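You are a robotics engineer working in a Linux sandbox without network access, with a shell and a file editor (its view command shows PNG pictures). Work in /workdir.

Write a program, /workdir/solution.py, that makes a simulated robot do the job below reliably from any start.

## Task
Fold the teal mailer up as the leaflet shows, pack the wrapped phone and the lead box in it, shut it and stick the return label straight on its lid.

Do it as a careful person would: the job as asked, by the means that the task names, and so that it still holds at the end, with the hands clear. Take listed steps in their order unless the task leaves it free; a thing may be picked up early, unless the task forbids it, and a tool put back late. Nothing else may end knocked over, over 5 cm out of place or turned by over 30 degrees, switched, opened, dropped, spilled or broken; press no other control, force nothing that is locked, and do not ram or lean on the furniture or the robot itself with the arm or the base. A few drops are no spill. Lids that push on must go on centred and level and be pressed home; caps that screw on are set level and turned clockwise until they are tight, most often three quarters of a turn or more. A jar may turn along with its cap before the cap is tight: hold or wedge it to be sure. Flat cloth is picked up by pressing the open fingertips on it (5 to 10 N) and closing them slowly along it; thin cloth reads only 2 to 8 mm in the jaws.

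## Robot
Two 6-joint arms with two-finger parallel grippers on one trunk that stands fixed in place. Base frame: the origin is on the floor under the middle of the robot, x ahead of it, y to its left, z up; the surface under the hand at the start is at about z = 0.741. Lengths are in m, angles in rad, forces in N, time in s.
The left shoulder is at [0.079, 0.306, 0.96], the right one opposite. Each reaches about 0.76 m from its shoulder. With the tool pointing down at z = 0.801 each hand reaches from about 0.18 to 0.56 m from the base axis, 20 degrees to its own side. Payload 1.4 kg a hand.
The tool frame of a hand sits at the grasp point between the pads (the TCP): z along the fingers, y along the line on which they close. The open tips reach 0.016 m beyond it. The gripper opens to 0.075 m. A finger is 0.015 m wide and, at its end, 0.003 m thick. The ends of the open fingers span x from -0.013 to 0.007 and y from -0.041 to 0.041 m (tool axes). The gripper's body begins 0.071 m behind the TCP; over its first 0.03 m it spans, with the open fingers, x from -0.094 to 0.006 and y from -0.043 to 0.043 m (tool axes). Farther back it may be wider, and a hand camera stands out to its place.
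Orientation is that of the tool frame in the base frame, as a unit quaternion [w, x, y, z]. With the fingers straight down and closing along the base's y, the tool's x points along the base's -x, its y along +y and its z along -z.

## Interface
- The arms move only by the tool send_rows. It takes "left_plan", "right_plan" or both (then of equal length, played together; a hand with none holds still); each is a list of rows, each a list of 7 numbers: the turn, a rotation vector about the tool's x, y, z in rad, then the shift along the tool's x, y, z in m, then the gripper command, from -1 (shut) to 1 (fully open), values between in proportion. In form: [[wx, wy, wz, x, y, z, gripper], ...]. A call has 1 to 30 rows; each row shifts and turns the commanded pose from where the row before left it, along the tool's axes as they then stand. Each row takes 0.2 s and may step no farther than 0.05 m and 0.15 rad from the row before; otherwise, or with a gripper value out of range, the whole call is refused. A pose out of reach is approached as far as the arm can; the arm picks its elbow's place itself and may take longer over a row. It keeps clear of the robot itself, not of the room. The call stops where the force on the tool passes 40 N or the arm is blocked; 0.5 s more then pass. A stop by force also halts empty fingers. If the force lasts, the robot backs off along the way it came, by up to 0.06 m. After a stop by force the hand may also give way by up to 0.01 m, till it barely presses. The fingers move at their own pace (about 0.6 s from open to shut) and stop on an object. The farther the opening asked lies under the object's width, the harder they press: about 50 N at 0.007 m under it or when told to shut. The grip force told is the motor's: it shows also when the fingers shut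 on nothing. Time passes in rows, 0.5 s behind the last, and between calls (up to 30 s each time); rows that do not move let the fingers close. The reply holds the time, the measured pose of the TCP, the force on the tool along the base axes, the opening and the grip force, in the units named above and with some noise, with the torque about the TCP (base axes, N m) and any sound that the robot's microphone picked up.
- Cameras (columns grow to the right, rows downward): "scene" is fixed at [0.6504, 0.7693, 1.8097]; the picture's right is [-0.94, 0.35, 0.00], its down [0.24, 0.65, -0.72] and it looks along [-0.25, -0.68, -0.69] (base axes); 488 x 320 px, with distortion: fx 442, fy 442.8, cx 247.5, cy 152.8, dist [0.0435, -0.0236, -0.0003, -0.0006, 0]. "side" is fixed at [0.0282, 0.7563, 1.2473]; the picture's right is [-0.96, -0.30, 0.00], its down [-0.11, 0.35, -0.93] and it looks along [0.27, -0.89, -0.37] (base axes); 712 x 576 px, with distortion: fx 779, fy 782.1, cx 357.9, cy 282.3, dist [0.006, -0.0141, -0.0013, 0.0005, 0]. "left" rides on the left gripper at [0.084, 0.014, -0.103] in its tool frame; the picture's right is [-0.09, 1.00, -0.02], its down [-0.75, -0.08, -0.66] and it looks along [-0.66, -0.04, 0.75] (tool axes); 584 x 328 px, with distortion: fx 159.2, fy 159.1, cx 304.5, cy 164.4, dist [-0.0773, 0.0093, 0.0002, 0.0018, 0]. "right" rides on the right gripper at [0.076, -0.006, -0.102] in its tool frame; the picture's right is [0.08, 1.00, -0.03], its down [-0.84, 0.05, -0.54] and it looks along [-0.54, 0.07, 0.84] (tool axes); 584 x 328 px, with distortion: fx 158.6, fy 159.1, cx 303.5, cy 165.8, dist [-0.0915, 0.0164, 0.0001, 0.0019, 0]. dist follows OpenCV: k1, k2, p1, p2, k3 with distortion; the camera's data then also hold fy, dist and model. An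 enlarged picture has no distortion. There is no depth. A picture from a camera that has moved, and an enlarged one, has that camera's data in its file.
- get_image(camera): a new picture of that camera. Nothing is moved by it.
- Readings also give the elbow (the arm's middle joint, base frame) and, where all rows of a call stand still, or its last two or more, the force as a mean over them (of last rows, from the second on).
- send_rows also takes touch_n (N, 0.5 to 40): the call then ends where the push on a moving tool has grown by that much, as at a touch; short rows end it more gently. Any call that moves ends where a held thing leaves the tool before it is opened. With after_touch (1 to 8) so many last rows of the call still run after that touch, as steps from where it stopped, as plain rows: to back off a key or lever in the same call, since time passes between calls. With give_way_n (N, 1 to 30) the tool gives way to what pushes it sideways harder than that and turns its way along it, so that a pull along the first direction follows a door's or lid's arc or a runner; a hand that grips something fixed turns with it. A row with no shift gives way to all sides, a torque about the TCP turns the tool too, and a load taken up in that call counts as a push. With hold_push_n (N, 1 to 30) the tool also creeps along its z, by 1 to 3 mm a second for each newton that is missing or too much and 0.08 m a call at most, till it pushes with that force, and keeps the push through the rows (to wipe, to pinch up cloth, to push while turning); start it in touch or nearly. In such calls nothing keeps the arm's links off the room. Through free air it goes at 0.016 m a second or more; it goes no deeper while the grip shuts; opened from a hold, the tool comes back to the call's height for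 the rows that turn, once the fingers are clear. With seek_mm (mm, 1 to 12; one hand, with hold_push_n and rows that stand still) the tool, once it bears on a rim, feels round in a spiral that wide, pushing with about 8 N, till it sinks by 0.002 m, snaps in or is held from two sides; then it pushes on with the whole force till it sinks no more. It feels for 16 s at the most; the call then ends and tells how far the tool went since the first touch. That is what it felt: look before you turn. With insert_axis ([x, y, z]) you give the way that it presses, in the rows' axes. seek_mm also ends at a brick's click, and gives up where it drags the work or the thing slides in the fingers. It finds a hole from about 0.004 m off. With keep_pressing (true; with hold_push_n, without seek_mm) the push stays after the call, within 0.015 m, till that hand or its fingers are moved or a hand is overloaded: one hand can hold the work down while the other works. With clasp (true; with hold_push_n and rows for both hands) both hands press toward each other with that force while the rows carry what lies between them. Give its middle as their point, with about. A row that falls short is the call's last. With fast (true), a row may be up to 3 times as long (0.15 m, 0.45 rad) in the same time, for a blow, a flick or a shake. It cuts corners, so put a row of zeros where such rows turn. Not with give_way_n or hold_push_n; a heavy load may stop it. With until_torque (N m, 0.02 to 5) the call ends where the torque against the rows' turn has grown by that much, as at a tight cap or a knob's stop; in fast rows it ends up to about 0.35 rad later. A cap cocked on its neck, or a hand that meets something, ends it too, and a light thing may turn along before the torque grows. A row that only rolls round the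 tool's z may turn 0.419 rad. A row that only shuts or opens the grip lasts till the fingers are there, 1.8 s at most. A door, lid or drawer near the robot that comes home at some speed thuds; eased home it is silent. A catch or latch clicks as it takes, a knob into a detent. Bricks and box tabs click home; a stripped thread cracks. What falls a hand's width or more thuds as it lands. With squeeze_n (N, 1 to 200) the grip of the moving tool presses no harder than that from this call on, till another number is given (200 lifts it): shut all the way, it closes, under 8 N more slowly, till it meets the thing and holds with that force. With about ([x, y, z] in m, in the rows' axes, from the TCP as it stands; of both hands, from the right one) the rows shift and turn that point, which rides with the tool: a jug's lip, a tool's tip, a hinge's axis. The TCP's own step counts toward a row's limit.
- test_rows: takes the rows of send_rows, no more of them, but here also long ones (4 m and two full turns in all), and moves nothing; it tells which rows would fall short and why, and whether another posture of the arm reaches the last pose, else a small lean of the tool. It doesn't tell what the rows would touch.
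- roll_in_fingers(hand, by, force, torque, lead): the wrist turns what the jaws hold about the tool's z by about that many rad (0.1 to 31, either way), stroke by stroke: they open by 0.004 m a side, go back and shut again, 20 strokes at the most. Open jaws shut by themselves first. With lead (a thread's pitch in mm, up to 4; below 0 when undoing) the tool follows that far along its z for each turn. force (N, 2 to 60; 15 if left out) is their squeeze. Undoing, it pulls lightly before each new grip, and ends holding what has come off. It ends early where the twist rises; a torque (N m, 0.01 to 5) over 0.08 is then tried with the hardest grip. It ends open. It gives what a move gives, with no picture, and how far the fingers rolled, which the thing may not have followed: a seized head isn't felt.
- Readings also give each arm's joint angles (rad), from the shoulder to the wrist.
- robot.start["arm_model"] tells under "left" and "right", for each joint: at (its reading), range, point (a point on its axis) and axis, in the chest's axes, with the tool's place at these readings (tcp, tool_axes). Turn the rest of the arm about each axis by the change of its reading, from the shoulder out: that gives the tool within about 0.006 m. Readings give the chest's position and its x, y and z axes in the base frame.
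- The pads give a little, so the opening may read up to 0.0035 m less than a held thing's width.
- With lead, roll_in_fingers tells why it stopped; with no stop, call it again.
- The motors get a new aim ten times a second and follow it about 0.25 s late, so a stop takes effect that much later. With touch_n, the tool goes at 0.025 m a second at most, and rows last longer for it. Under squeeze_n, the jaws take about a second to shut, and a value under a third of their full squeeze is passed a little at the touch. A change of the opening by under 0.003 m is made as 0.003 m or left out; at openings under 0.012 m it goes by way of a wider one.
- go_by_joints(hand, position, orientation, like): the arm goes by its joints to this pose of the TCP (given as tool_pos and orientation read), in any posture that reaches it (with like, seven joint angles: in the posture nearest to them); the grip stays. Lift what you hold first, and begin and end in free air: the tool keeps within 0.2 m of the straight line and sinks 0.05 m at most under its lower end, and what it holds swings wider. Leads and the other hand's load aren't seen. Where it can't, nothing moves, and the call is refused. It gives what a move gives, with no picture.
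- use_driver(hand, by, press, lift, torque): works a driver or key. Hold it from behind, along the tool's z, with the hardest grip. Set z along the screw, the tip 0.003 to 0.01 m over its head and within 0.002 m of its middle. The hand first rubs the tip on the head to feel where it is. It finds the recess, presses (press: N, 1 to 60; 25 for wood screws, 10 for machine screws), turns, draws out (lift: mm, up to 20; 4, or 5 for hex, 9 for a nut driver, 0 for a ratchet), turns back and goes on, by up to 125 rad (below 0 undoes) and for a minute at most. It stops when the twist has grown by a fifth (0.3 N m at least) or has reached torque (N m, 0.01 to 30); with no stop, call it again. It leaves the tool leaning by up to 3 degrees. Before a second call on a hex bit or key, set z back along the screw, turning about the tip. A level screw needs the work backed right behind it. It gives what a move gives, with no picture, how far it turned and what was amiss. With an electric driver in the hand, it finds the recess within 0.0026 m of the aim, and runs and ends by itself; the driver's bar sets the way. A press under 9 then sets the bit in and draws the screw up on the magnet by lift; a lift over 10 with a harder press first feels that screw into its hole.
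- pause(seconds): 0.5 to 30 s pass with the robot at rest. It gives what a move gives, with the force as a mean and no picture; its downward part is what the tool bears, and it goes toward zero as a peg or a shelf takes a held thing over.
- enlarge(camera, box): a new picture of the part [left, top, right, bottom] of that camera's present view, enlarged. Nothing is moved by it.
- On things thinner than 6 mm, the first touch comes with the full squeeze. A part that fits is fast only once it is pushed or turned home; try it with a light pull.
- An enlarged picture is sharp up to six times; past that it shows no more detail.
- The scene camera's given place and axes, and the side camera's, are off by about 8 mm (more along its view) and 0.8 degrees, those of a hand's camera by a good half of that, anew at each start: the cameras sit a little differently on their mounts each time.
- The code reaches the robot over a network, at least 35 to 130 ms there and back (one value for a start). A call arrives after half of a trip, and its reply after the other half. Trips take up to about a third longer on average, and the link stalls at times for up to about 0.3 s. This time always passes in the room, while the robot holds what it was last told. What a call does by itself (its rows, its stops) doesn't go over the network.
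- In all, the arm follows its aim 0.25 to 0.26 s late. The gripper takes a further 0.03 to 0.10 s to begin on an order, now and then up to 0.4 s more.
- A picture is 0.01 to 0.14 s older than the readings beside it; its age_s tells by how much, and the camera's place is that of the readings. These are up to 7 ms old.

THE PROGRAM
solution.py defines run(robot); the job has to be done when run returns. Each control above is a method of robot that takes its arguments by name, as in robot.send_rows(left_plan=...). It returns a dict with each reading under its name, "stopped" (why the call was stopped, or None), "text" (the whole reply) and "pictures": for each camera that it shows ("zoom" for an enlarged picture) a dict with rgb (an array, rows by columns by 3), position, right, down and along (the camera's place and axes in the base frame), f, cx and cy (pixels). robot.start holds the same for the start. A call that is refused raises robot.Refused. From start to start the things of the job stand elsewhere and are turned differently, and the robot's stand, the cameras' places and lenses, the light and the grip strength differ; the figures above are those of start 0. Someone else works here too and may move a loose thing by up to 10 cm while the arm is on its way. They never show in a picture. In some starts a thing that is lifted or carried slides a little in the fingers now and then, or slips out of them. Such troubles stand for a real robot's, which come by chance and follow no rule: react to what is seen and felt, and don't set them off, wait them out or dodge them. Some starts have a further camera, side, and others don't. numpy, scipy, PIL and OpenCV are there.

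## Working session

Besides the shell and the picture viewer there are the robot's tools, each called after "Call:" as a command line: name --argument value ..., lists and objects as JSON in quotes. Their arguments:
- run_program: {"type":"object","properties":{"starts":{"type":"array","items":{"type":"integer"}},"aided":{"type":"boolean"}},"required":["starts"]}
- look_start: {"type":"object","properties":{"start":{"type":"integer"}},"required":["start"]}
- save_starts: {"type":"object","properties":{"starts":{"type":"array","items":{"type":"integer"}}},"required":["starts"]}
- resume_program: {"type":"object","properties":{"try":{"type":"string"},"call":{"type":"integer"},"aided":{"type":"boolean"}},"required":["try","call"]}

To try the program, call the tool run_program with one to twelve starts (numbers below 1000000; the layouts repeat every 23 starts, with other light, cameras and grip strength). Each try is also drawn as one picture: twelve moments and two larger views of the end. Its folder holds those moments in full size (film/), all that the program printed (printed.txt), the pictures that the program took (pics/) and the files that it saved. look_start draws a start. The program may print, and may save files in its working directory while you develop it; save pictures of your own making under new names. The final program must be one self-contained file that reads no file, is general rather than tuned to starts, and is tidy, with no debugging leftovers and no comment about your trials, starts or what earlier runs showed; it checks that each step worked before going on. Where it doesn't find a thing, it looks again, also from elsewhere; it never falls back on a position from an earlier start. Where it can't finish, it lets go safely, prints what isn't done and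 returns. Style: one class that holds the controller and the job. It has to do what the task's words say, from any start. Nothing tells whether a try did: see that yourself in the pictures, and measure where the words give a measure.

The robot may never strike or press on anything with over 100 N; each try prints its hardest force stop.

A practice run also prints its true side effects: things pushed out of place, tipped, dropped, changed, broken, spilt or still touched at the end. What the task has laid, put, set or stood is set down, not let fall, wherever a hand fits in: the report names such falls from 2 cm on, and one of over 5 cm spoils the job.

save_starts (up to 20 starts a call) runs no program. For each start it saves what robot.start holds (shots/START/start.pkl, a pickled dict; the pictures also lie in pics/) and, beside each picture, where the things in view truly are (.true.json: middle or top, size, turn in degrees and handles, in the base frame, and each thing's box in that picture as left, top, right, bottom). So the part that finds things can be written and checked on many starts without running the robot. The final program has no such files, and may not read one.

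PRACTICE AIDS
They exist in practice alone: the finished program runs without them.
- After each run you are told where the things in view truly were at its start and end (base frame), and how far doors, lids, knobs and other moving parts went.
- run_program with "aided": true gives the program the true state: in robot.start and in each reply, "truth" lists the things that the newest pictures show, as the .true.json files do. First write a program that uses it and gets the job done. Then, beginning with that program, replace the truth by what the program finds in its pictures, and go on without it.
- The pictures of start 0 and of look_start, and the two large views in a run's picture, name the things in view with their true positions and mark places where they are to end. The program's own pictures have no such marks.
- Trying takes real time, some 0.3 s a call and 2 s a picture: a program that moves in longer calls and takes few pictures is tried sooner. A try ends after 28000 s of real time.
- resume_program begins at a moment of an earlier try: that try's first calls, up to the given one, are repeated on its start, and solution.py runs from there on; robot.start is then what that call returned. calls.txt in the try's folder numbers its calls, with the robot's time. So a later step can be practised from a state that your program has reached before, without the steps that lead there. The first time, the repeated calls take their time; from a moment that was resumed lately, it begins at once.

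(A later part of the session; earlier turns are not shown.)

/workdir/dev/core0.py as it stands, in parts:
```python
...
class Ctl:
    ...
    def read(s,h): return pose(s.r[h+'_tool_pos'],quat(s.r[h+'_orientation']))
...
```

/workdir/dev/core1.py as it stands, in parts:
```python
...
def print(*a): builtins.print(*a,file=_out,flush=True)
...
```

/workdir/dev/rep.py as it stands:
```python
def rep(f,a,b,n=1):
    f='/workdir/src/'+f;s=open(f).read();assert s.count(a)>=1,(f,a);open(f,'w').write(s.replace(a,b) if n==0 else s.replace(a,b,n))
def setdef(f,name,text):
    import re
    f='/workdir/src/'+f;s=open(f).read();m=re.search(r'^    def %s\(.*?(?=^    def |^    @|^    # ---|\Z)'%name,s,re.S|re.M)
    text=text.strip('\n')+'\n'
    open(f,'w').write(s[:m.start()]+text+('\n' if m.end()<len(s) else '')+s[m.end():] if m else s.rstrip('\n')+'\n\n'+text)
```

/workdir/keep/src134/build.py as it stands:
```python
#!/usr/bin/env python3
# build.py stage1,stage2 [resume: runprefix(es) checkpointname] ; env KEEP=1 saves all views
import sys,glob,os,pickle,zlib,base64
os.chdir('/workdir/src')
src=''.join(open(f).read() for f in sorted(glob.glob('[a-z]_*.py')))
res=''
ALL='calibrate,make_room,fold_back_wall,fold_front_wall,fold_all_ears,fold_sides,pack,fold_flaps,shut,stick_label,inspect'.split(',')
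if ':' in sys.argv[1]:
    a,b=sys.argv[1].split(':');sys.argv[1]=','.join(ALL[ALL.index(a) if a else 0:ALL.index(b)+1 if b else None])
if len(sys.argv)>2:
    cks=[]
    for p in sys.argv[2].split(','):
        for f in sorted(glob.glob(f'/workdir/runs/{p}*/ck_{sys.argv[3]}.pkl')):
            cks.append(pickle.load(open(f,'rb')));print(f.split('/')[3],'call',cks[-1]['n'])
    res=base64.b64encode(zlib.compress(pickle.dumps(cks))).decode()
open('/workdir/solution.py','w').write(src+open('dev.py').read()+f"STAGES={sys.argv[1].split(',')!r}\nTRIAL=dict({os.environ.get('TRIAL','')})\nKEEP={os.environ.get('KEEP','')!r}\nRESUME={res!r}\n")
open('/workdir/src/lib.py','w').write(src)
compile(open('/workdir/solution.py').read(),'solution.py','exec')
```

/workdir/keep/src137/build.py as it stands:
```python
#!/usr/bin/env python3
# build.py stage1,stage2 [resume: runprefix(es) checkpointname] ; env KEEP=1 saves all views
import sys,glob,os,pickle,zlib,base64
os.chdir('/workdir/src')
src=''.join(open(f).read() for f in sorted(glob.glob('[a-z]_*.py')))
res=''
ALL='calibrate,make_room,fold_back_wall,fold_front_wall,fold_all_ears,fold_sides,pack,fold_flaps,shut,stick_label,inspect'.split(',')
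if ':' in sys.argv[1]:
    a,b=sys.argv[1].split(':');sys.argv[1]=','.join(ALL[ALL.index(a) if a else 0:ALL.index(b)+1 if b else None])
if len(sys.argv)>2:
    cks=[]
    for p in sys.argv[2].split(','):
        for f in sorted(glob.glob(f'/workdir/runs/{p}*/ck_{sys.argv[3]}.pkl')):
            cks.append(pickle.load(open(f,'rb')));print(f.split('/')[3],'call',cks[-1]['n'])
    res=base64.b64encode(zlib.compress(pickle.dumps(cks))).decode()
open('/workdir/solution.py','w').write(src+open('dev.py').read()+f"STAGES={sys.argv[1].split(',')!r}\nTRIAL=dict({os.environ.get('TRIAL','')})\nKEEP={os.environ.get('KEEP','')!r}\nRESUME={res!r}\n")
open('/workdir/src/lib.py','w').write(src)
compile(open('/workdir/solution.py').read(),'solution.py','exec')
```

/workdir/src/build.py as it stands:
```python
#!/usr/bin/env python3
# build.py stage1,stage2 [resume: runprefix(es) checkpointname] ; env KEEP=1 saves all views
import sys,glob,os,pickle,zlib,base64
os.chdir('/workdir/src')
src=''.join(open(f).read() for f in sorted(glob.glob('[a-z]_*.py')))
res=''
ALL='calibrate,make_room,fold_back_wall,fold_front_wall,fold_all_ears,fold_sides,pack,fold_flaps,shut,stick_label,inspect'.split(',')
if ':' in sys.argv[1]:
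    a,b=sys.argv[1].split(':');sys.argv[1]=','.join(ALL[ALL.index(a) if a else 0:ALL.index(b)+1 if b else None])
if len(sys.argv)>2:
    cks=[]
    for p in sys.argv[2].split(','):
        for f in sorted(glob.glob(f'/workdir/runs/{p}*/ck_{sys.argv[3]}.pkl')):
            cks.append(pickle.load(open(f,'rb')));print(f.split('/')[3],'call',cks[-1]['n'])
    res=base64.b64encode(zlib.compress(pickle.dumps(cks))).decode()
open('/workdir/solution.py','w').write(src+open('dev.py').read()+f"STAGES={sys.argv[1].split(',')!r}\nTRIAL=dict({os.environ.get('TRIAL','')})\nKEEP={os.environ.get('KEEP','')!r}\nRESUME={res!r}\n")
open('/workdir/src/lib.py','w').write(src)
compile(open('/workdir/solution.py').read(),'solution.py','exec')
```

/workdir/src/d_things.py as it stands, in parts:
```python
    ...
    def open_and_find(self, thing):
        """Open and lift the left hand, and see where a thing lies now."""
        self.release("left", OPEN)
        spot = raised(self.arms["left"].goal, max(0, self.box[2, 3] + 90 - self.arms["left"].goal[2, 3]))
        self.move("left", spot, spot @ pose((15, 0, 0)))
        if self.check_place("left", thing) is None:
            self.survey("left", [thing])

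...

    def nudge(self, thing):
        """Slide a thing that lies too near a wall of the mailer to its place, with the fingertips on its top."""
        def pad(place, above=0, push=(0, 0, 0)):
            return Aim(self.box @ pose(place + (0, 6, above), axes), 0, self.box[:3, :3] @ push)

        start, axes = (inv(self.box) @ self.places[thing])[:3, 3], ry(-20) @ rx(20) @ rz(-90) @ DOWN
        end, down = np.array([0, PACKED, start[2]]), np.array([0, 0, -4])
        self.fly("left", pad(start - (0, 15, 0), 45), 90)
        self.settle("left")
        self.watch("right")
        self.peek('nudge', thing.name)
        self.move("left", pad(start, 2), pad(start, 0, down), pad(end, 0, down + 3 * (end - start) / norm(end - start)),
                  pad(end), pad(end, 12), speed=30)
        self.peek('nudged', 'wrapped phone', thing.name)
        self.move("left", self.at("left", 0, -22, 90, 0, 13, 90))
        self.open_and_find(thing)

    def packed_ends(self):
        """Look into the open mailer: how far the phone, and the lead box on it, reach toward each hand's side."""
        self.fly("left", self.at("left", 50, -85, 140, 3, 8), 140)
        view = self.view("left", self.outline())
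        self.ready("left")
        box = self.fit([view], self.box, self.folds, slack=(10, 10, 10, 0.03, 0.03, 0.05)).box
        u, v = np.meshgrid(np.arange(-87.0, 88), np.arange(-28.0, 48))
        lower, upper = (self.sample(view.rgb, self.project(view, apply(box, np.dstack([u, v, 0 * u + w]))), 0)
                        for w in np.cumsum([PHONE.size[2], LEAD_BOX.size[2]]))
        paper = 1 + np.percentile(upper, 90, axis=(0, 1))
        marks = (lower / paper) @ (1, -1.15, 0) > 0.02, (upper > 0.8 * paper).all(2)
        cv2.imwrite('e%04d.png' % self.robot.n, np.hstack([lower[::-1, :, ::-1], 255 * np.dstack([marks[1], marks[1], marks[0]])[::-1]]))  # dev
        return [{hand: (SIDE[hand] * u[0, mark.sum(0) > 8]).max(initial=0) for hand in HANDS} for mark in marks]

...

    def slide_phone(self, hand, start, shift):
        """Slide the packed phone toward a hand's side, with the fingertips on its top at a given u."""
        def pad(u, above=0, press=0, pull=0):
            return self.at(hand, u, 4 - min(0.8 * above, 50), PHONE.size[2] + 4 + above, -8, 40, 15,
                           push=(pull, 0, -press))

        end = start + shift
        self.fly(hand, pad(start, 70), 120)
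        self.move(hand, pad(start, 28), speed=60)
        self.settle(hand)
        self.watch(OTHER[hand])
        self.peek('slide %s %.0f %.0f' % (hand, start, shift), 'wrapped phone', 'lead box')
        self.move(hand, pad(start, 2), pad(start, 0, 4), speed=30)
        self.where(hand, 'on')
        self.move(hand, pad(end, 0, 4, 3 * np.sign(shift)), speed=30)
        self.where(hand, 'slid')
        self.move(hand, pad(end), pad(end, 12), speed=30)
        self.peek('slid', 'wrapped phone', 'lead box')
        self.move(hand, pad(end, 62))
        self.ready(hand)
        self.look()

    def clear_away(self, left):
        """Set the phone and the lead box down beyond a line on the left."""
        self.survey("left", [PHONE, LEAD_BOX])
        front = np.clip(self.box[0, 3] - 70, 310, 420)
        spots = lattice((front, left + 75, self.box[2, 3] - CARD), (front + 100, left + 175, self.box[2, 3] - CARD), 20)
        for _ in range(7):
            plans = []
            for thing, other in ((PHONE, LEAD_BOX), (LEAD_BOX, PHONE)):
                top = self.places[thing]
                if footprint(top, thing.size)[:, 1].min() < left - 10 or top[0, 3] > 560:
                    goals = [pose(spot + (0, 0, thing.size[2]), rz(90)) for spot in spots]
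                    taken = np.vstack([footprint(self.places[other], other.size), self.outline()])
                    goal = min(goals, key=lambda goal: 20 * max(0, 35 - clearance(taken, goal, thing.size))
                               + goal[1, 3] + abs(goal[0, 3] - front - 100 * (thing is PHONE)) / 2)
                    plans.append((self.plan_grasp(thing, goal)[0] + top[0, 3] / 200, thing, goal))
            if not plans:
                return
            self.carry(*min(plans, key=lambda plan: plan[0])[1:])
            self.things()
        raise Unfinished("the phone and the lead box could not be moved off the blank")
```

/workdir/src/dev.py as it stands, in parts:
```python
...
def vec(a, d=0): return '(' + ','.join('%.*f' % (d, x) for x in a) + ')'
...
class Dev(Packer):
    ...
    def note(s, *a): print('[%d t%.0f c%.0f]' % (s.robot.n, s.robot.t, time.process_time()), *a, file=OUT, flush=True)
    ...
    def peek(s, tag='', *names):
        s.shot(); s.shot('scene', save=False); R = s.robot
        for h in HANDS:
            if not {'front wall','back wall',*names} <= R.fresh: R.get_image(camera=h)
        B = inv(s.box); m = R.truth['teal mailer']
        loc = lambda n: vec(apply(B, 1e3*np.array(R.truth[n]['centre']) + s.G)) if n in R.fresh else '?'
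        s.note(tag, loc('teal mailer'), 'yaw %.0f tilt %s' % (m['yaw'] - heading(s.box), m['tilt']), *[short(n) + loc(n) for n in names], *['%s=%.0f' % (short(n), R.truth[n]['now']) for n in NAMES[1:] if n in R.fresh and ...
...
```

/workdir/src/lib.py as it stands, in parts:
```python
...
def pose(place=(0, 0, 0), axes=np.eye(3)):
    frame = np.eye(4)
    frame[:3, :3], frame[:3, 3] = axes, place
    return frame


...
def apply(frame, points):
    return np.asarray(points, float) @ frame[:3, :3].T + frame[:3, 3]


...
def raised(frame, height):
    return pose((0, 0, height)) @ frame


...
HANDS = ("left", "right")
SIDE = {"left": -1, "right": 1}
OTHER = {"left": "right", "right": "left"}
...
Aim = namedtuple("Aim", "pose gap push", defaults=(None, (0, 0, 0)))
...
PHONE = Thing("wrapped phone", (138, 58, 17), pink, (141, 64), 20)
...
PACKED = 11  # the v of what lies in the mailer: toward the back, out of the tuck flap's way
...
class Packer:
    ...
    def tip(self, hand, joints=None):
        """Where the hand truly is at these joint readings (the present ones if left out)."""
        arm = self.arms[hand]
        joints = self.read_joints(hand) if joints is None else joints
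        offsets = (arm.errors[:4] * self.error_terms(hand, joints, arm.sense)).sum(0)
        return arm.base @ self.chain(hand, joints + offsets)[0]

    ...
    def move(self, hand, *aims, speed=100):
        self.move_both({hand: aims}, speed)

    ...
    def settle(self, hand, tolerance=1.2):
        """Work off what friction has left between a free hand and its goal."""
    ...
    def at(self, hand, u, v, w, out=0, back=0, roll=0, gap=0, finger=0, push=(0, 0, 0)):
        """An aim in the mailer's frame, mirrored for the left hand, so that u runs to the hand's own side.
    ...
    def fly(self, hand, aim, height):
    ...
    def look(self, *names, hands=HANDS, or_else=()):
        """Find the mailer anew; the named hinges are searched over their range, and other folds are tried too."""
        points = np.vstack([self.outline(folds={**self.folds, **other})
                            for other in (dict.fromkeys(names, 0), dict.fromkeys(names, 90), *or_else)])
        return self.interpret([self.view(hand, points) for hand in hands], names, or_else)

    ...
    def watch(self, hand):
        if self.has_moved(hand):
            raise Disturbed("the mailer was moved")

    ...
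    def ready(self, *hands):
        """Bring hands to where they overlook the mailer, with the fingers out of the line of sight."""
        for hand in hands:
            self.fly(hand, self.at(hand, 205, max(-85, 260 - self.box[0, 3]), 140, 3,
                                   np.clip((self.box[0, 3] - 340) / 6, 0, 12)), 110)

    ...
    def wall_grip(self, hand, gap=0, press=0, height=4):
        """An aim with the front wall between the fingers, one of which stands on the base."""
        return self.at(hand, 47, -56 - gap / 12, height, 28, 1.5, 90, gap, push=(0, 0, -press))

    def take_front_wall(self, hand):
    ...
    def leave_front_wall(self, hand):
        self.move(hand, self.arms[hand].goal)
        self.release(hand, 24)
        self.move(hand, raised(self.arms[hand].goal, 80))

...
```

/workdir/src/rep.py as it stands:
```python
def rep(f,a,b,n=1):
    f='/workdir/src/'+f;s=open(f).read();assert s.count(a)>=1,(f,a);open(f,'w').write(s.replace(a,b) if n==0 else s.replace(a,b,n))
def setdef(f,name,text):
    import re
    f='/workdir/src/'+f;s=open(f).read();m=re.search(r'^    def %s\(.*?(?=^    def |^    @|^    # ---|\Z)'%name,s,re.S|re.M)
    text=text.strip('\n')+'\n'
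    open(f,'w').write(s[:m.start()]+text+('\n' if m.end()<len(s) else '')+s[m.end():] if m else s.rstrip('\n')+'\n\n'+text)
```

Call:
resume_program --try "138_start301" --call 594 --aided true

```text
start 301: the program ran to its end; ended at 1129 s after 164 calls; force stops 0; side effects: none; picture: runs/140_start301/film.png
truly, at the start (base frame, m): teal mailer middle [0.339, -0.069, 0.731], turned -99.0 degrees; wrapped phone middle [0.61, 0.136, 0.739], turned 76.0 degrees; teal mailer inside top [0.343, -0.069, 0.732], turned -99.0 degrees; lead box middle [0.505, 0.141, 0.74], turned -33.0 degrees; return label middle [0.472, -0.371, 0.805], turned -109.0 degrees; teal mailer right outer wall middle [0.32, -0.187, 0.731], turned to -0.0 degrees (shut 90.0, open 0.0); teal mailer right front ear middle [0.238, -0.167, 0.731], turned to -0.0 degrees (shut 90.0, open 0.0); teal mailer right wall top middle [0.315, -0.218, 0.731], turned to 0.0 degrees (shut 90.0, open 0.0); teal mailer front wall middle [0.255, -0.055, 0.731], turned to 0.0 degrees (shut 90.0, open 0.0); teal mailer right inner wall middle [0.31, -0.249, 0.731], turned to 0.0 degrees (shut 90.0, open 0.0); teal mailer right back ear middle [0.403, -0.194, 0.731], turned to 0.0 degrees (shut 90.0, open 0.0); teal mailer back wall middle [0.423, -0.082, 0.731], turned to -0.0 degrees (shut 90.0, open 0.0); teal mailer right lid wing middle [0.491, -0.199, 0.731], turned to 0.0 degrees (shut 90.0, open 0.0); teal mailer left outer wall middle [0.358, 0.05, 0.731], turned to -0.0 degrees (shut 90.0, open 0.0); teal mailer left front ear middle [0.274, 0.056, 0.731], turned to -0.0 degrees (shut 90.0, open 0.0); teal mailer lid middle [0.505, -0.096, 0.731], turned to -0.0 degrees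 (shut 90.0, open 0.0)
truly, at the end (base frame, m): teal mailer middle [0.433, 0.088, 0.731], turned -90.0 degrees; wrapped phone middle [0.454, 0.083, 0.74], turned 88.0 degrees; lead box middle [0.454, 0.084, 0.759], turned -92.0 degrees; return label middle [0.472, -0.371, 0.805], turned -109.0 degrees; teal mailer right wall top middle [0.433, -0.001, 0.789], turned to 88.4 degrees (shut 90.0, open 0.0); teal mailer left wall top middle [0.434, 0.176, 0.789], turned to 94.8 degrees (shut 90.0, open 0.0); teal mailer right front ear middle [0.401, -0.001, 0.759], turned to 89.5 degrees (shut 90.0, open 0.0); teal mailer left front ear middle [0.402, 0.176, 0.759], turned to 89.5 degrees (shut 90.0, open 0.0); teal mailer right outer wall middle [0.433, -0.003, 0.76], turned to 89.6 degrees (shut 90.0, open 0.0); teal mailer right lid wing middle [0.433, 0.005, 0.765], turned to 90.8 degrees (shut 90.0, open 0.0); teal mailer left outer wall middle [0.434, 0.179, 0.76], turned to 89.6 degrees (shut 90.0, open 0.0); teal mailer right inner wall middle [0.433, 0.001, 0.761], turned to 91.6 degrees (shut 90.0, open 0.0); teal mailer left lid wing middle [0.433, 0.17, 0.765], turned to 89.3 degrees (shut 90.0, open 0.0); teal mailer left inner wall middle [0.434, 0.174, 0.76], turned to 85.5 degrees (shut 90.0, open 0.0); teal mailer right back ear middle [0.464, -0.001, 0.758], turned to 89.5 degrees (shut 90.0, open 0.0); teal mailer front wall middle [0.377, 0.088, 0.76], turned to 89.3 degrees (shut 90.0, open 0.0)
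truly, parts that move: teal mailer right outer wall turns from 90 (shut) to 0 (open) degrees: -0 at the start, -0 to 89.6 on the way, 89.6 at the end; teal mailer right front ear turns from 90 (shut) to 0 (open) degrees: -0 at the start, -0 to 89.5 on the way, 89.5 at the end; teal mailer right wall top turns from 90 (shut) to 0 (open) degrees: 0 at the start, 0 to 88.6 on the way, 88.4 at the end; teal mailer front wall turns from 90 (shut) to 0 (open) degrees: 0 at the start, 0 to 90.7 on the way, 89.3 at the end; teal mailer right inner wall turns from 90 (shut) to 0 (open) degrees: 0 at the start, 0 to 91.8 on the way, 91.6 at the end; teal mailer right back ear turns from 90 (shut) to 0 (open) degrees: 0 at the start, 0 to 89.5 on the way, 89.5 at the end; teal mailer back wall turns from 90 (shut) to 0 (open) degrees: -0 at the start, -0 to 91.3 on the way, 90.8 at the end; teal mailer right lid wing turns from 90 (shut) to 0 (open) degrees: 0 at the start, -0.9 to 158.2 on the way, 90.8 at the end
[ WARN:0@233.307] global loadsave.cpp:1063 imwrite_ Unsupported depth image for selected encoder is fallbacked to CV_8U.
```

```bash
cd /workdir; sed -n '/checkpoint fold_flaps/,$p' runs/140*/out.txt | cut -c1-170; ls runs/140*/e0*
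```

```text
[677 t1025 c7] == checkpoint fold_flaps call 677
[680 t1029 c7] ends 75.0 65.0 lead 49.0 38.0
[690 t1040 c7] look 242 0.56 [430.  68.] -90.6 err [ 3. -2.] -0.6 tilt 0 fw=88(89) bw=90(89)
[690 t1040 c7] watch 2
[692 t1040 c7] slide right 53 -9 (-1,-1,0) yaw 1 tilt 0 wp(-6,6,9) lb(-6,7,28) fw=89 bw=89
[693 t1043 c7] on r (53.5,0.1,22.4) miss (0,-4,1) rot 1 F (4,-5,7) gap 0.0 fw=89 bw=89 lfe=90 lwt=95 liw=85 rbe=90 rW=91 row=90 rwt=88 riw=92
[694 t1044 c7] slid r (31.6,-0.8,22.8) miss (-12,-5,2) rot 2 F (5,-2,4) gap 0.0 fw=89 bw=89 lfe=90 low=90 lwt=95 liw=86 rbe=90 rW=91 row=90 rwt=88 riw=92
[697 t1046 c7] slid (-12,-4,0) yaw 1 tilt 0 wp(-28,6,9) lb(-29,6,28) fw=89 bw=89
[702 t1051 c8] look 450 0.52 [424.  81.] -89.9 err [-1.  0.] 0.1 tilt 0 fw=88 bw=90
[703 t1053 c8] == checkpoint upset call 703
[706 t1057 c8] ends 83.0 54.0 lead 60.0 28.0 rooms 0 28
[711 t1063 c8] look 233 0.54 [425.  79.] -90.5 err [ 1. -2.] -0.5 tilt 0 fw=88(89) bw=90(89)
[711 t1063 c8] watch 3
[713 t1063 c8] slide right 43 8 (0,1,0) yaw -0 tilt 0 wp(-16,12,9) lb(-17,12,28) fw=89 bw=89
[714 t1066 c8] on r (43.9,-0.9,22.3) miss (1,-5,1) rot 1 F (3,-4,7) gap 0.0 fw=89 bw=89 lfe=90 lwt=95 liw=86 rbe=90 rW=91 row=90 rwt=88 riw=92
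[715 t1067 c8] slid r (65.4,7.0,21.3) miss (15,3,0) rot 3 F (-4,3,5) gap 0.0 fw=89 bw=89 low=90 lwt=95 liw=86 rbe=90 rW=91 row=90 rwt=88 riw=92
[718 t1069 c8] slid (0,1,0) yaw -0 tilt 0 wp(4,21,9) lb(3,22,28) fw=89 bw=89
[723 t1074 c9] look 393 0.46 [422.  83.] -89.7 err [-2.  2.] 0.3 tilt 0 fw=88 bw=90
[726 t1080 c9] ends 64.0 75.0 lead 27.0 47.0 rooms 19 7
[732 t1088 c10] look 304 0.71 [423.  84.] -89.5 err [-2.  3.] 0.5 tilt 0 fw=88(89) bw=90(89)
[732 t1088 c10] watch 1
[737 t1098 c10]  (1,1,0) yaw -0 tilt 0 fw=89 bw=91 l=26 tf=109
[737 t1098 c10] seat l (-28.9,-18.0,134.1) miss (1,-3,-1) rot 1 F (1,1,3) gap 41.1 
[740 t1102 c10]  (1,2,0) yaw -0 tilt 0 fw=91 bw=91 l=71 tf=112
[740 t1102 c10] l72 l (-30.2,-47.3,58.1) miss (-0,1,3) rot 1 F (1,-1,5) gap 41.1 
[744 t1108 c10]  (1,2,0) yaw -0 tilt 0 fw=89 bw=91 l=91 tf=89
[744 t1108 c10] press l (-27.2,-10.7,57.6) miss (3,4,-1) rot 1 F (1,0,10) gap 69.9 
[755 t1125 c10] free (1,1,0) yaw -0 tilt 0 fw=89
[757 t1125 c12] look 595 0.67 [425.  81.] -90.7 err [ 2. -0.] -0.7 tilt 0 fw=88(89) bw=90 l=92
[758 t1129 c12] == checkpoint shut call 758
runs/140_start301/e0680.png
runs/140_start301/e0706.png
runs/140_start301/e0726.png
```

```bash
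cd /workdir; grep -h " nudge" runs/1[0-3]*/out.txt | cut -c1-110; python3 - <<'E'
import cv2,glob,numpy as np
cv2.imwrite('view/a.png',cv2.resize(np.vstack([cv2.imread(f) for f in sorted(glob.glob('runs/140*/e0*'))]),None,fx=2,fy=2))
E
```

```text
[611 t887 c2] nudge (3,-1,0) yaw -0 tilt 0 wp(-8,10,9) fw=89 bw=89
[614 t891 c3] nudged (3,-1,0) yaw -0 tilt 0 wp(-8,10,9) wp(-8,10,9) fw=89 bw=89
[632 t912 c4] nudge (3,-1,0) yaw -0 tilt 0 wp(-8,9,9) fw=89 bw=89
[635 t916 c4] nudged (3,-1,0) yaw -0 tilt 0 wp(-4,13,9) wp(-4,13,9) fw=89 bw=89
[692 t979 c7] nudge (3,-3,0) yaw 0 tilt 0 lb(12,-31,19) fw=89 bw=89
[695 t984 c7] nudged (8,31,0) yaw -10 tilt 0 wp(6,58,9) lb(12,3,19) fw=89 bw=89
[709 t1001 c8] nudge (5,-1,0) yaw -1 tilt 0 lb(13,-28,19) fw=89 bw=89
[712 t1007 c8] nudged (10,29,0) yaw -17 tilt 0 wp(11,56,9) lb(9,2,19) fw=89 bw=89
[778 t1064 c11] nudge (5,1,0) yaw -1 tilt 0 lb(12,-26,19) fw=89 bw=89
[781 t1069 c11] nudged (-7,52,0) yaw 9 tilt 0 wp(-17,76,9) lb(5,28,19) fw=89 bw=89
[795 t1086 c12] nudge (3,1,0) yaw -1 tilt 0 lb(9,-26,19) fw=89 bw=89
[798 t1091 c12] nudged (-12,44,0) yaw 13 tilt 0 wp(-24,68,9) lb(1,20,19) fw=89 bw=89
[659 t965 c29] nudge (1,-0,0) yaw 0 tilt 0 lb(14,-10,27) fw=89 bw=89
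[662 t970 c29] nudged (1,-0,0) yaw 0 tilt 0 wp(2,9,9) lb(-0,18,27) fw=89 bw=89
[621 t957 c30] nudge (2,-2,0) yaw -1 tilt 0 lb(9,-13,27) fw=89 bw=89
[624 t962 c30] nudged (2,-2,0) yaw -1 tilt 0 wp(-1,4,9) lb(1,17,27) fw=89 bw=89
[707 t1031 c31] nudge (3,0,0) yaw -0 tilt 0 lb(9,-8,28) fw=89 bw=89
[710 t1036 c31] nudged (3,0,0) yaw -0 tilt 0 wp(0,7,9) lb(2,20,28) fw=89 bw=89
```

View /workdir/view/a.png

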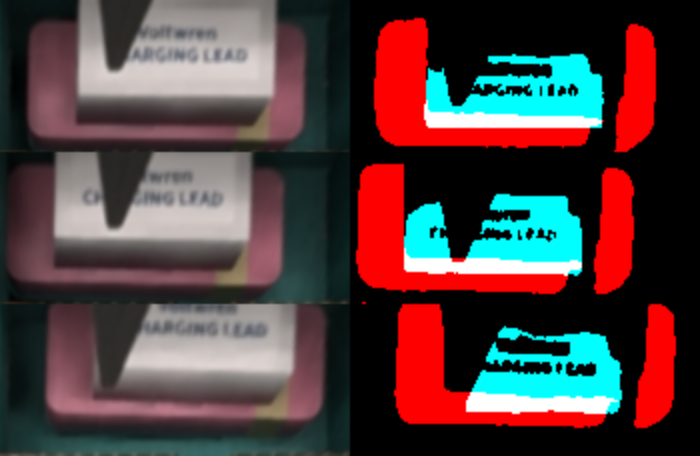

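```bash
cd /workdir/src; python3 - <<'E'
from rep import *
f='d_things.py'
rep(f,'self.at("left", 50, -85, 140, 3, 8), 140)','self.at("left", 40, -68, 165, 3, 12), 140)')
rep(f,'(upper > 0.8 * paper)','(upper > 0.72 * paper)')
s=open(f).read()
a=s.index('    def slide_phone');b=s.index('    def clear_away')
s=s[:a]+'''    def slide_phone(self, hand, start, shift):
        """Slide the packed phone toward a hand's side, with the fingertips on its top at a given u."""
        def pad(u, above=0):
            return self.at(hand, u, 4 - min(0.8 * above, 50), PHONE.size[2] + 5 + above, -8, 40, 15)

        self.fly(hand, pad(start, 70), 120)
        self.move(hand, pad(start, 28), speed=60)
        self.settle(hand)
        self.watch(OTHER[hand])
        self.peek('slide %s %.0f %.0f' % (hand, start, shift), 'wrapped phone', 'lead box')
        self.rub(hand, pad(start).pose, pad(start + shift).pose)
        self.peek('slid', 'wrapped phone', 'lead box')
        self.move(hand, pad(start + shift, 62))
        self.ready(hand)
        self.look()

'''+s[b:]
a=s.index('    def nudge');b=s.index('    def packed_ends')
s=s[:a]+'''    def rub(self, hand, start, end):
        """Set the shut fingertips on something, bear on it while they go from one pose to another, and lift them."""
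        down, spot = (0, 0, -4), start
        self.move(hand, raised(spot, 2), Aim(spot, 0, down), speed=30)
        goal = self.tip(hand) + end - start
        for _ in range(5):
            left_over = (goal - self.tip(hand))[:3, 3] * (1, 1, 0)
            self.note('rub', self.box[:3, :3].T @ left_over)
            if norm(left_over) < 1.5:
                break
            spot = pose((spot - end)[:3, 3].clip(-99, 99) * 0 + 0.8 * left_over) @ spot
            self.move(hand, Aim(spot, 0, down), speed=30)
        self.move(hand, end, raised(end, 8), speed=30)

    def nudge(self, thing):
        """Slide a thing that lies too near a wall of the mailer to its place, with the fingertips on its top."""
        def pad(u, v, w):
            return self.at("left", -u, v + 6, w, 20, 20, 90)

        u, v, w = (inv(self.box) @ self.places[thing])[:3, 3]
        self.fly("left", pad(u, v - 15, w + 45), 90)
        self.settle("left")
        self.watch("right")
        self.peek('nudge', thing.name)
        self.rub("left", pad(u, v, w).pose, pad(0, PACKED, w).pose)
        self.peek('nudged', 'wrapped phone', thing.name)
        self.move("left", pad(0, PACKED, w + 15), self.at("left", 0, -22, 90, 0, 13, 90))
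        self.open_and_find(thing)

'''+s[b:]
s=s.replace('''            if norm(left_over) < 1.5:
                break
            spot = pose((spot - end)[:3, 3].clip(-99, 99) * 0 + 0.8 * left_over) @ spot
''','''            if norm(left_over) < 1.5:
                break
            lead = (spot - end)[:3, 3] + 0.8 * left_over
            spot = pose(lead.clip(-13, 13)) @ end
''')
open(f,'w').write(s)
E
./build.py fold_flaps,upset,shut 138 pack; cd ..; dev/T <<'E'
F=dict(fw=89,bw=90,lfe=90,rfe=90,lbe=90,rbe=90,low=90,row=90,lwt=90,rwt=90,liw=90,riw=90,lW=93,rW=93,tf=55,l=3)
for X,Y,l in((428,90,3),(395,35,3),(395,140,3),(460,125,0),(428,90,7)):
  j=dry('138_start317','pack',X,Y,**{**F,'l':l});j.ready(*HANDS);print(X,Y,l);j.watch=lambda h:0;j.lim=25
  j.fly("left", j.at("left", 40, -68, 165, 3, 12), 140);j.ready('left')
E
grep -n "def rub" -A16 src/d_things.py
```

```text
138_start301 call 594
138_start307 call 603
138_start314 call 604
138_start317 call 628
428 90 3
395 35 3
395 140 3
460 125 0
428 90 7
183:    def rub(self, hand, start, end):
184-        """Set the shut fingertips on something, bear on it while they go from one pose to another, and lift them."""
185-        down, spot = (0, 0, -4), start
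186-        self.move(hand, raised(spot, 2), Aim(spot, 0, down), speed=30)
187-        goal = self.tip(hand) + end - start
188-        for _ in range(5):
189-            left_over = (goal - self.tip(hand))[:3, 3] * (1, 1, 0)
190-            self.note('rub', self.box[:3, :3].T @ left_over)
191-            if norm(left_over) < 1.5:
192-                break
193-            lead = (spot - end)[:3, 3] + 0.8 * left_over
194-            spot = pose(lead.clip(-13, 13)) @ end
195-            self.move(hand, Aim(spot, 0, down), speed=30)
196-        self.move(hand, end, raised(end, 8), speed=30)
197-
198-    def nudge(self, thing):
199-        """Slide a thing that lies too near a wall of the mailer to its place, with the fingertips on its top."""
```

Call:
resume_program --try "138_start301" --call 594 --aided true

```text
start 301: the program ran to its end; ended at 1106 s after 143 calls; force stops 0; side effects: none; picture: runs/141_start301/film.png
truly, at the start (base frame, m): teal mailer middle [0.339, -0.069, 0.731], turned -99.0 degrees; wrapped phone middle [0.61, 0.136, 0.739], turned 76.0 degrees; teal mailer inside top [0.343, -0.069, 0.732], turned -99.0 degrees; lead box middle [0.505, 0.141, 0.74], turned -33.0 degrees; return label middle [0.472, -0.371, 0.805], turned -109.0 degrees; teal mailer right outer wall middle [0.32, -0.187, 0.731], turned to -0.0 degrees (shut 90.0, open 0.0); teal mailer right front ear middle [0.238, -0.167, 0.731], turned to -0.0 degrees (shut 90.0, open 0.0); teal mailer right wall top middle [0.315, -0.218, 0.731], turned to 0.0 degrees (shut 90.0, open 0.0); teal mailer front wall middle [0.255, -0.055, 0.731], turned to 0.0 degrees (shut 90.0, open 0.0); teal mailer right inner wall middle [0.31, -0.249, 0.731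], turned to 0.0 degrees (shut 90.0, open 0.0); teal mailer right back ear middle [0.403, -0.194, 0.731], turned to 0.0 degrees (shut 90.0, open 0.0); teal mailer back wall middle [0.423, -0.082, 0.731], turned to -0.0 degrees (shut 90.0, open 0.0); teal mailer right lid wing middle [0.491, -0.199, 0.731], turned to 0.0 degrees (shut 90.0, open 0.0); teal mailer left outer wall middle [0.358, 0.05, 0.731], turned to -0.0 degrees (shut 90.0, open 0.0); teal mailer left front ear middle [0.274, 0.056, 0.731], turned to -0.0 degrees (shut 90.0, open 0.0); teal mailer lid middle [0.505, -0.096, 0.731], turned to -0.0 degrees (shut 90.0, open 0.0)
truly, at the end (base frame, m): teal mailer middle [0.438, 0.075, 0.731], turned -91.0 degrees; wrapped phone middle [0.446, 0.08, 0.74], turned 88.0 degrees; teal mailer inside top [0.442, 0.075, 0.732], turned -91.0 degrees; lead box middle [0.447, 0.081, 0.759], turned -92.0 degrees; return label middle [0.472, -0.371, 0.805], turned -109.0 degrees; teal mailer right wall top middle [0.437, -0.014, 0.789], turned to 88.4 degrees (shut 90.0, open 0.0); teal mailer left wall top middle [0.439, 0.164, 0.789], turned to 94.9 degrees (shut 90.0, open 0.0); teal mailer right front ear middle [0.405, -0.013, 0.759], turned to 89.5 degrees (shut 90.0, open 0.0); teal mailer left front ear middle [0.407, 0.164, 0.759], turned to 89.5 degrees (shut 90.0, open 0.0); teal mailer right outer wall middle [0.437, -0.016, 0.76], turned to 89.6 degrees (shut 90.0, open 0.0); teal mailer left outer wall middle [0.439, 0.166, 0.76], turned to 89.6 degrees (shut 90.0, open 0.0); teal mailer right lid wing middle [0.436, -0.008, 0.765], turned to 90.0 degrees (shut 90.0, open 0.0); teal mailer right inner wall middle [0.437, -0.011, 0.761], turned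 to 91.6 degrees (shut 90.0, open 0.0); teal mailer left lid wing middle [0.438, 0.158, 0.765], turned to 88.6 degrees (shut 90.0, open 0.0); teal mailer left inner wall middle [0.439, 0.161, 0.76], turned to 84.8 degrees (shut 90.0, open 0.0); teal mailer right back ear middle [0.467, -0.014, 0.758], turned to 89.5 degrees (shut 90.0, open 0.0)
truly, parts that move: teal mailer right outer wall turns from 90 (shut) to 0 (open) degrees: -0 at the start, -0 to 89.6 on the way, 89.6 at the end; teal mailer right front ear turns from 90 (shut) to 0 (open) degrees: -0 at the start, -0 to 89.5 on the way, 89.5 at the end; teal mailer right wall top turns from 90 (shut) to 0 (open) degrees: 0 at the start, 0 to 88.6 on the way, 88.4 at the end; teal mailer front wall turns from 90 (shut) to 0 (open) degrees: 0 at the start, 0 to 89.5 on the way, 89.3 at the end; teal mailer right inner wall turns from 90 (shut) to 0 (open) degrees: 0 at the start, 0 to 91.8 on the way, 91.6 at the end; teal mailer right back ear turns from 90 (shut) to 0 (open) degrees: 0 at the start, 0 to 89.5 on the way, 89.5 at the end; teal mailer back wall turns from 90 (shut) to 0 (open) degrees: -0 at the start, -0 to 91.3 on the way, 91.1 at the end; teal mailer right lid wing turns from 90 (shut) to 0 (open) degrees: 0 at the start, -0.9 to 157.1 on the way, 90 at the end
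[ WARN:0@220.029] global loadsave.cpp:1063 imwrite_ Unsupported depth image for selected encoder is fallbacked to CV_8U.
```

```bash
cd /workdir; sed -n '/checkpoint fold_flaps/,$p' runs/141*/out.txt | grep -E "ends|slid|rub|FAIL|!!|DIST|l=9" | cut -c1-120
```

```text
[680 t1029 c7] ends 75.0 65.0 lead 50.0 39.0
[689 t1038 c7] slide right 54 -9 (-0,-2,0) yaw 1 tilt 0 wp(-5,6,9) lb(-5,7,28) fw=89 bw=90
[690 t1040 c7] rub [-9.  0.  0.]
[691 t1041 c7] rub [-9.3  0.6  0. ]
[692 t1042 c7] rub [-8.7  0.8  0. ]
[693 t1044 c7] rub [-8.2  1.2  0. ]
[694 t1045 c7] rub [-7.   1.6  0. ]
[698 t1048 c7] slid (-0,-2,0) yaw 1 tilt 0 wp(-5,7,9) lb(-6,7,28) fw=89 bw=90
[707 t1059 c7] ends 75.0 64.0 lead 50.0 38.0 rooms 9 19
[723 t1085 c8]  (-0,-1,0) yaw -0 tilt 0 fw=89 bw=91 l=91 tf=88
[736 t1102 c10] look 586 0.68 [430.  69.] -91.1 err [ 1. -0.] -0.1 tilt 0 fw=88(89) bw=90 l=92
```

```bash
cd /workdir/src; cat >> x_exp.py <<'E'

    def rubs(self):
        def S(hand, true=True):
            m=np.array([SIDE[hand],1,1]);B=inv(self.box);t=vec((B@self.tip(hand))[:3,3]*m)
            if not true: return t
            self.robot.get_image(camera=OTHER[hand]);T=self.robot.truth
            L=lambda n:(apply(B,1e3*np.array(T[n]['centre'])+self.G)*m)[:2]
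            self.lb=L('lead box');self.mb=L('teal mailer')
            return t+'b'+vec(self.mb)+'c'+vec(self.lb)
        for hand in ('right','left'):
            pad=lambda u,above=0,press=0,pull=0:self.at(hand, u, 6 - min(0.8 * above, 50), 22 + above, -8, 40, 15,push=(pull,0,-press))
            self.fly(hand,pad(55,70),120);self.move(hand,pad(55,28),speed=60)
            for press,ramp in ((2,0),(2,0),(4,0),(4,0),(2,1.),(2,1.),(3,1.7),(3,1.7)):
                S(hand);u=self.lb[0]+59;d=-8 if self.lb[0]-self.mb[0]>0 else 8
                self.move(hand,pad(u,10),speed=30);self.settle(hand);r=[S(hand)]
                self.move(hand,pad(u,2),pad(u,0,press),speed=30);r+=[S(hand,0)];t0=self.tip(hand)
                for pull in ([ramp] if ramp else np.arange(0,3.6,.5)):
                    self.move(hand,pad(u+d,0,press,pull*np.sign(d)),speed=30);go=(self.box[:3,0]@(self.tip(hand)-t0)[:3,3])*SIDE[hand]*np.sign(d);r+=['%.1f:%.0f'%(pull,go)]
                    if go>6.5: break
                self.move(hand,pad(u+d),pad(u+d,10),speed=30);r+=[S(hand)]
                self.note('R',hand[0],press,d,*r)
            self.move(hand,pad(55,62));self.ready(hand);self.look()
E
./build.py rubs 141 fold_flaps
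```

```text
141_start301 call 677
```

Call:
resume_program --try "141_start301" --call 677 --aided true

```text
start 301: the program ran to its end; ended at 1217 s after 209 calls; force stops 0; side effects: none; picture: runs/142_start301/film.png
truly, at the start (base frame, m): teal mailer middle [0.339, -0.069, 0.731], turned -99.0 degrees; wrapped phone middle [0.61, 0.136, 0.739], turned 76.0 degrees; teal mailer inside top [0.343, -0.069, 0.732], turned -99.0 degrees; lead box middle [0.505, 0.141, 0.74], turned -33.0 degrees; return label middle [0.472, -0.371, 0.805], turned -109.0 degrees; teal mailer right outer wall middle [0.32, -0.187, 0.731], turned to -0.0 degrees (shut 90.0, open 0.0); teal mailer right front ear middle [0.238, -0.167, 0.731], turned to -0.0 degrees (shut 90.0, open 0.0); teal mailer right wall top middle [0.315, -0.218, 0.731], turned to 0.0 degrees (shut 90.0, open 0.0); teal mailer front wall middle [0.255, -0.055, 0.731], turned to 0.0 degrees (shut 90.0, open 0.0); teal mailer right inner wall middle [0.31, -0.249, 0.731], turned to 0.0 degrees (shut 90.0, open 0.0); teal mailer right back ear middle [0.403, -0.194, 0.731], turned to 0.0 degrees (shut 90.0, open 0.0); teal mailer back wall middle [0.423, -0.082, 0.731], turned to -0.0 degrees (shut 90.0, open 0.0); teal mailer right lid wing middle [0.491, -0.199, 0.731], turned to 0.0 degrees (shut 90.0, open 0.0); teal mailer left outer wall middle [0.358, 0.05, 0.731], turned to -0.0 degrees (shut 90.0, open 0.0); teal mailer left front ear middle [0.274, 0.056, 0.731], turned to -0.0 degrees (shut 90.0, open 0.0); teal mailer lid middle [0.505, -0.096, 0.731], turned to -0.0 degrees (shut 90.0, open 0.0)
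truly, at the end (base frame, m): teal mailer middle [0.436, 0.068, 0.731], turned -94.0 degrees; wrapped phone middle [0.462, 0.069, 0.74], turned 86.0 degrees; teal mailer inside top [0.44, 0.067, 0.732], turned -94.0 degrees; lead box middle [0.462, 0.074, 0.759], turned -94.0 degrees; return label middle [0.472, -0.371, 0.805], turned -109.0 degrees; teal mailer right lid wing middle [0.464, -0.017, 0.845], turned to 89.9 degrees (shut 90.0, open 0.0); teal mailer right wall top middle [0.43, -0.021, 0.789], turned to 88.6 degrees (shut 90.0, open 0.0); teal mailer left wall top middle [0.442, 0.156, 0.789], turned to 94.8 degrees (shut 90.0, open 0.0); teal mailer right front ear middle [0.399, -0.019, 0.759], turned to 89.5 degrees (shut 90.0, open 0.0); teal mailer left lid wing middle [0.475, 0.149, 0.845], turned to 87.8 degrees (shut 90.0, open 0.0); teal mailer left front ear middle [0.41, 0.158, 0.759], turned to 89.5 degrees (shut 90.0, open 0.0); teal mailer right outer wall middle [0.43, -0.023, 0.76], turned to 89.6 degrees (shut 90.0, open 0.0); teal mailer right inner wall middle [0.43, -0.019, 0.761], turned to 91.7 degrees (shut 90.0, open 0.0); teal mailer left outer wall middle [0.442, 0.158, 0.76], turned to 89.6 degrees (shut 90.0, open 0.0); teal mailer left inner wall middle [0.441, 0.153, 0.76], turned to 84.7 degrees (shut 90.0, open 0.0); teal mailer right back ear middle [0.462, -0.023, 0.759], turned to 89.5 degrees (shut 90.0, open 0.0)
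truly, parts that move: teal mailer right outer wall turns from 90 (shut) to 0 (open) degrees: -0 at the start, -0 to 89.6 on the way, 89.6 at the end; teal mailer right front ear turns from 90 (shut) to 0 (open) degrees: -0 at the start, -0 to 89.5 on the way, 89.5 at the end; teal mailer right wall top turns from 90 (shut) to 0 (open) degrees: 0 at the start, 0 to 88.6 on the way, 88.6 at the end; teal mailer front wall turns from 90 (shut) to 0 (open) degrees: 0 at the start, 0 to 89.4 on the way, 89.4 at the end; teal mailer right inner wall turns from 90 (shut) to 0 (open) degrees: 0 at the start, 0 to 91.8 on the way, 91.7 at the end; teal mailer right back ear turns from 90 (shut) to 0 (open) degrees: 0 at the start, 0 to 89.5 on the way, 89.5 at the end; teal mailer back wall turns from 90 (shut) to 0 (open) degrees: -0 at the start, -0 to 90.7 on the way, 89.7 at the end; teal mailer right lid wing turns from 90 (shut) to 0 (open) degrees: 0 at the start, -0.9 to 157.1 on the way, 89.9 at the end
```

```bash
cd /workdir; grep -E " R |FAIL|!!|DIST" runs/142*/out.txt | cut -d']' -f2 | cut -c1-190
```

```text
 R r 2 8 (55,-1,33)b(-0,-2)c(-5,7) (54,2,23) 0.0:2 0.5:2 1.0:3 1.5:5 2.0:6 2.5:7 (63,-4,28)b(-0,-2)c(-2,8)
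 R r 2 8 (55,-1,34)b(-0,-2)c(-2,8) (56,3,23) 0.0:1 0.5:2 1.0:4 1.5:4 2.0:5 2.5:6 3.0:24 (70,-3,27)b(5,-1)c(17,13)
 R r 4 -8 (75,-2,32)b(5,-1)c(17,13) (76,3,22) 0.0:0 0.5:0 1.0:0 1.5:0 2.0:1 2.5:2 3.0:20 (70,-5,26)b(5,-1)c(-1,13)
 R r 4 8 (58,-2,32)b(5,-1)c(-1,13) (57,-0,22) 0.0:1 0.5:2 1.0:2 1.5:3 2.0:5 2.5:5 3.0:27 (73,-3,29)b(13,1)c(21,19)
 R r 2 -8 (78,-1,33)b(13,1)c(21,19) (81,4,22) 1.0:10 (74,-4,27)b(13,1)c(10,21)
 R r 2 8 (66,-1,32)b(13,1)c(10,21) (68,4,23) 1.0:12 (80,-5,26)b(14,1)c(19,25)
 R r 3 -8 (75,-0,33)b(14,1)c(19,25) (77,3,22) 1.7:1 (74,-4,29)b(13,1)c(19,26)
 R r 3 -8 (78,-0,33)b(13,1)c(19,26) (77,1,20) 1.7:7 (73,-5,27)b(11,4)c(16,28)
 R l 2 8 (53,-2,32)b(-1,0)c(-7,24) (54,3,16) 0.0:7 (60,-2,30)b(-1,0)c(-7,24)
 R l 2 8 (52,-3,31)b(-1,0)c(-7,24) (54,3,17) 0.0:7 (59,-3,29)b(-1,0)c(-7,24)
 R l 4 8 (51,-3,31)b(-1,0)c(-7,24) (54,-2,11) 0.0:8 (60,-2,28)b(3,-8)c(-6,16)
 R l 4 8 (53,-3,31)b(3,-8)c(-6,16) (50,4,21) 0.0:1 0.5:1 1.0:1 1.5:1 2.0:3 2.5:19 (61,-3,28)b(3,-8)c(10,17)
 R l 2 -8 (70,-3,32)b(3,-8)c(10,17) (68,5,21) 1.0:2 (64,-2,30)b(3,-8)c(9,18)
 R l 2 -8 (68,-3,31)b(3,-8)c(9,18) (67,4,21) 1.0:2 (61,-1,30)b(3,-8)c(9,18)
 R l 3 -8 (67,-2,33)b(3,-8)c(9,18) (66,4,21) 1.7:3 (61,-2,30)b(3,-8)c(9,18)
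 R l 3 -8 (68,-3,32)b(3,-8)c(9,18) (66,3,21) 1.7:3 (61,-2,30)b(3,-8)c(9,18)
```

```bash
cd /workdir/src; cat >> x_exp.py <<'E'

    def tows(self):
        def S(hand):
            m=np.array([SIDE[hand],1,1]);B=inv(self.box);t=vec((B@self.tip(hand))[:3,3]*m-(47,-56,0))
            self.robot.get_image(camera=OTHER[hand]);T=self.robot.truth
            L=lambda n:(apply(B,1e3*np.array(T[n]['centre'])+self.G)*m)[:2]
            return t+'b'+vec(L('teal mailer'))+'c'+vec(L('lead box')-L('teal mailer'))
        for hand in ('left','right'):
            r=[S(hand)];self.take_front_wall(hand);r+=[S(hand)];self.note('R take',*r);u=0
            for press,speed,d in ((0,10,10),(0,10,-10),(0,40,10),(0,40,-10),(8,10,10),(8,10,-10)):
                def aim(u):
                    a=self.wall_grip(hand,press=press);return a._replace(pose=pose(self.box[:3,0]*SIDE[hand]*u)@a.pose)
                self.move(hand,aim(u));r=[S(hand)];t0=self.tip(hand);go=0
                for k in range(5):
                    u+=.7*(d-go);self.move(hand,aim(u),speed=speed);go=(self.box[:3,0]@(self.tip(hand)-t0)[:3,3])*SIDE[hand];r+=['%.0f:%.0f'%(u,go)]
                    if go/d>.8: break
                u=(inv(self.box)@self.tip(hand))[0,3]*SIDE[hand]-47
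                self.note('R',hand[0],press,speed,d,*r,S(hand))
            self.leave_front_wall(hand);self.ready(hand);self.look()
E
./build.py tows 141 fold_flaps
```

```text
141_start301 call 677
```

Call:
resume_program --try "141_start301" --call 677 --aided true

```text
start 301: the program ran to its end; ended at 1139 s after 114 calls; force stops 0; side effects: none; picture: runs/143_start301/film.png
truly, at the start (base frame, m): teal mailer middle [0.339, -0.069, 0.731], turned -99.0 degrees; wrapped phone middle [0.61, 0.136, 0.739], turned 76.0 degrees; teal mailer inside top [0.343, -0.069, 0.732], turned -99.0 degrees; lead box middle [0.505, 0.141, 0.74], turned -33.0 degrees; return label middle [0.472, -0.371, 0.805], turned -109.0 degrees; teal mailer right outer wall middle [0.32, -0.187, 0.731], turned to -0.0 degrees (shut 90.0, open 0.0); teal mailer right front ear middle [0.238, -0.167, 0.731], turned to -0.0 degrees (shut 90.0, open 0.0); teal mailer right wall top middle [0.315, -0.218, 0.731], turned to 0.0 degrees (shut 90.0, open 0.0); teal mailer front wall middle [0.255, -0.055, 0.731], turned to 0.0 degrees (shut 90.0, open 0.0); teal mailer right inner wall middle [0.31, -0.249, 0.731], turned to 0.0 degrees (shut 90.0, open 0.0); teal mailer right back ear middle [0.403, -0.194, 0.731], turned to 0.0 degrees (shut 90.0, open 0.0); teal mailer back wall middle [0.423, -0.082, 0.731], turned to -0.0 degrees (shut 90.0, open 0.0); teal mailer right lid wing middle [0.491, -0.199, 0.731], turned to 0.0 degrees (shut 90.0, open 0.0); teal mailer left outer wall middle [0.358, 0.05, 0.731], turned to -0.0 degrees (shut 90.0, open 0.0); teal mailer left front ear middle [0.274, 0.056, 0.731], turned to -0.0 degrees (shut 90.0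, open 0.0); teal mailer lid middle [0.505, -0.096, 0.731], turned to -0.0 degrees (shut 90.0, open 0.0)
truly, at the end (base frame, m): teal mailer middle [0.442, 0.069, 0.731], turned -92.0 degrees; wrapped phone middle [0.45, 0.074, 0.74], turned 87.0 degrees; teal mailer inside top [0.446, 0.069, 0.732], turned -92.0 degrees; lead box middle [0.45, 0.075, 0.759], turned -93.0 degrees; return label middle [0.472, -0.371, 0.805], turned -109.0 degrees; teal mailer right wall top middle [0.439, -0.019, 0.789], turned to 88.3 degrees (shut 90.0, open 0.0); teal mailer right lid wing middle [0.476, -0.014, 0.846], turned to 89.9 degrees (shut 90.0, open 0.0); teal mailer left wall top middle [0.445, 0.158, 0.789], turned to 94.7 degrees (shut 90.0, open 0.0); teal mailer right front ear middle [0.407, -0.018, 0.759], turned to 89.5 degrees (shut 90.0, open 0.0); teal mailer left lid wing middle [0.482, 0.151, 0.846], turned to 87.8 degrees (shut 90.0, open 0.0); teal mailer right outer wall middle [0.438, -0.022, 0.76], turned to 89.5 degrees (shut 90.0, open 0.0); teal mailer right inner wall middle [0.439, -0.017, 0.761], turned to 91.5 degrees (shut 90.0, open 0.0); teal mailer left outer wall middle [0.445, 0.16, 0.76], turned to 89.6 degrees (shut 90.0, open 0.0); teal mailer left inner wall middle [0.445, 0.155, 0.76], turned to 84.7 degrees (shut 90.0, open 0.0); teal mailer left back ear middle [0.476, 0.157, 0.759], turned to 89.5 degrees (shut 90.0, open 0.0); teal mailer tuck flap middle [0.482, 0.068, 0.916], turned to 51.4 degrees (shut 90.0, open 0.0)
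truly, parts that move: teal mailer right outer wall turns from 90 (shut) to 0 (open) degrees: -0 at the start, -0 to 89.6 on the way, 89.5 at the end; teal mailer right front ear turns from 90 (shut) to 0 (open) degrees: -0 at the start, -0 to 89.5 on the way, 89.5 at the end; teal mailer right wall top turns from 90 (shut) to 0 (open) degrees: 0 at the start, 0 to 88.5 on the way, 88.3 at the end; teal mailer front wall turns from 90 (shut) to 0 (open) degrees: 0 at the start, 0 to 89.5 on the way, 89.2 at the end; teal mailer right inner wall turns from 90 (shut) to 0 (open) degrees: 0 at the start, 0 to 91.7 on the way, 91.5 at the end; teal mailer right back ear turns from 90 (shut) to 0 (open) degrees: 0 at the start, 0 to 89.5 on the way, 89.5 at the end; teal mailer back wall turns from 90 (shut) to 0 (open) degrees: -0 at the start, -0 to 89.7 on the way, 89.2 at the end; teal mailer right lid wing turns from 90 (shut) to 0 (open) degrees: 0 at the start, 0 to 90 on the way, 89.9 at the end
```

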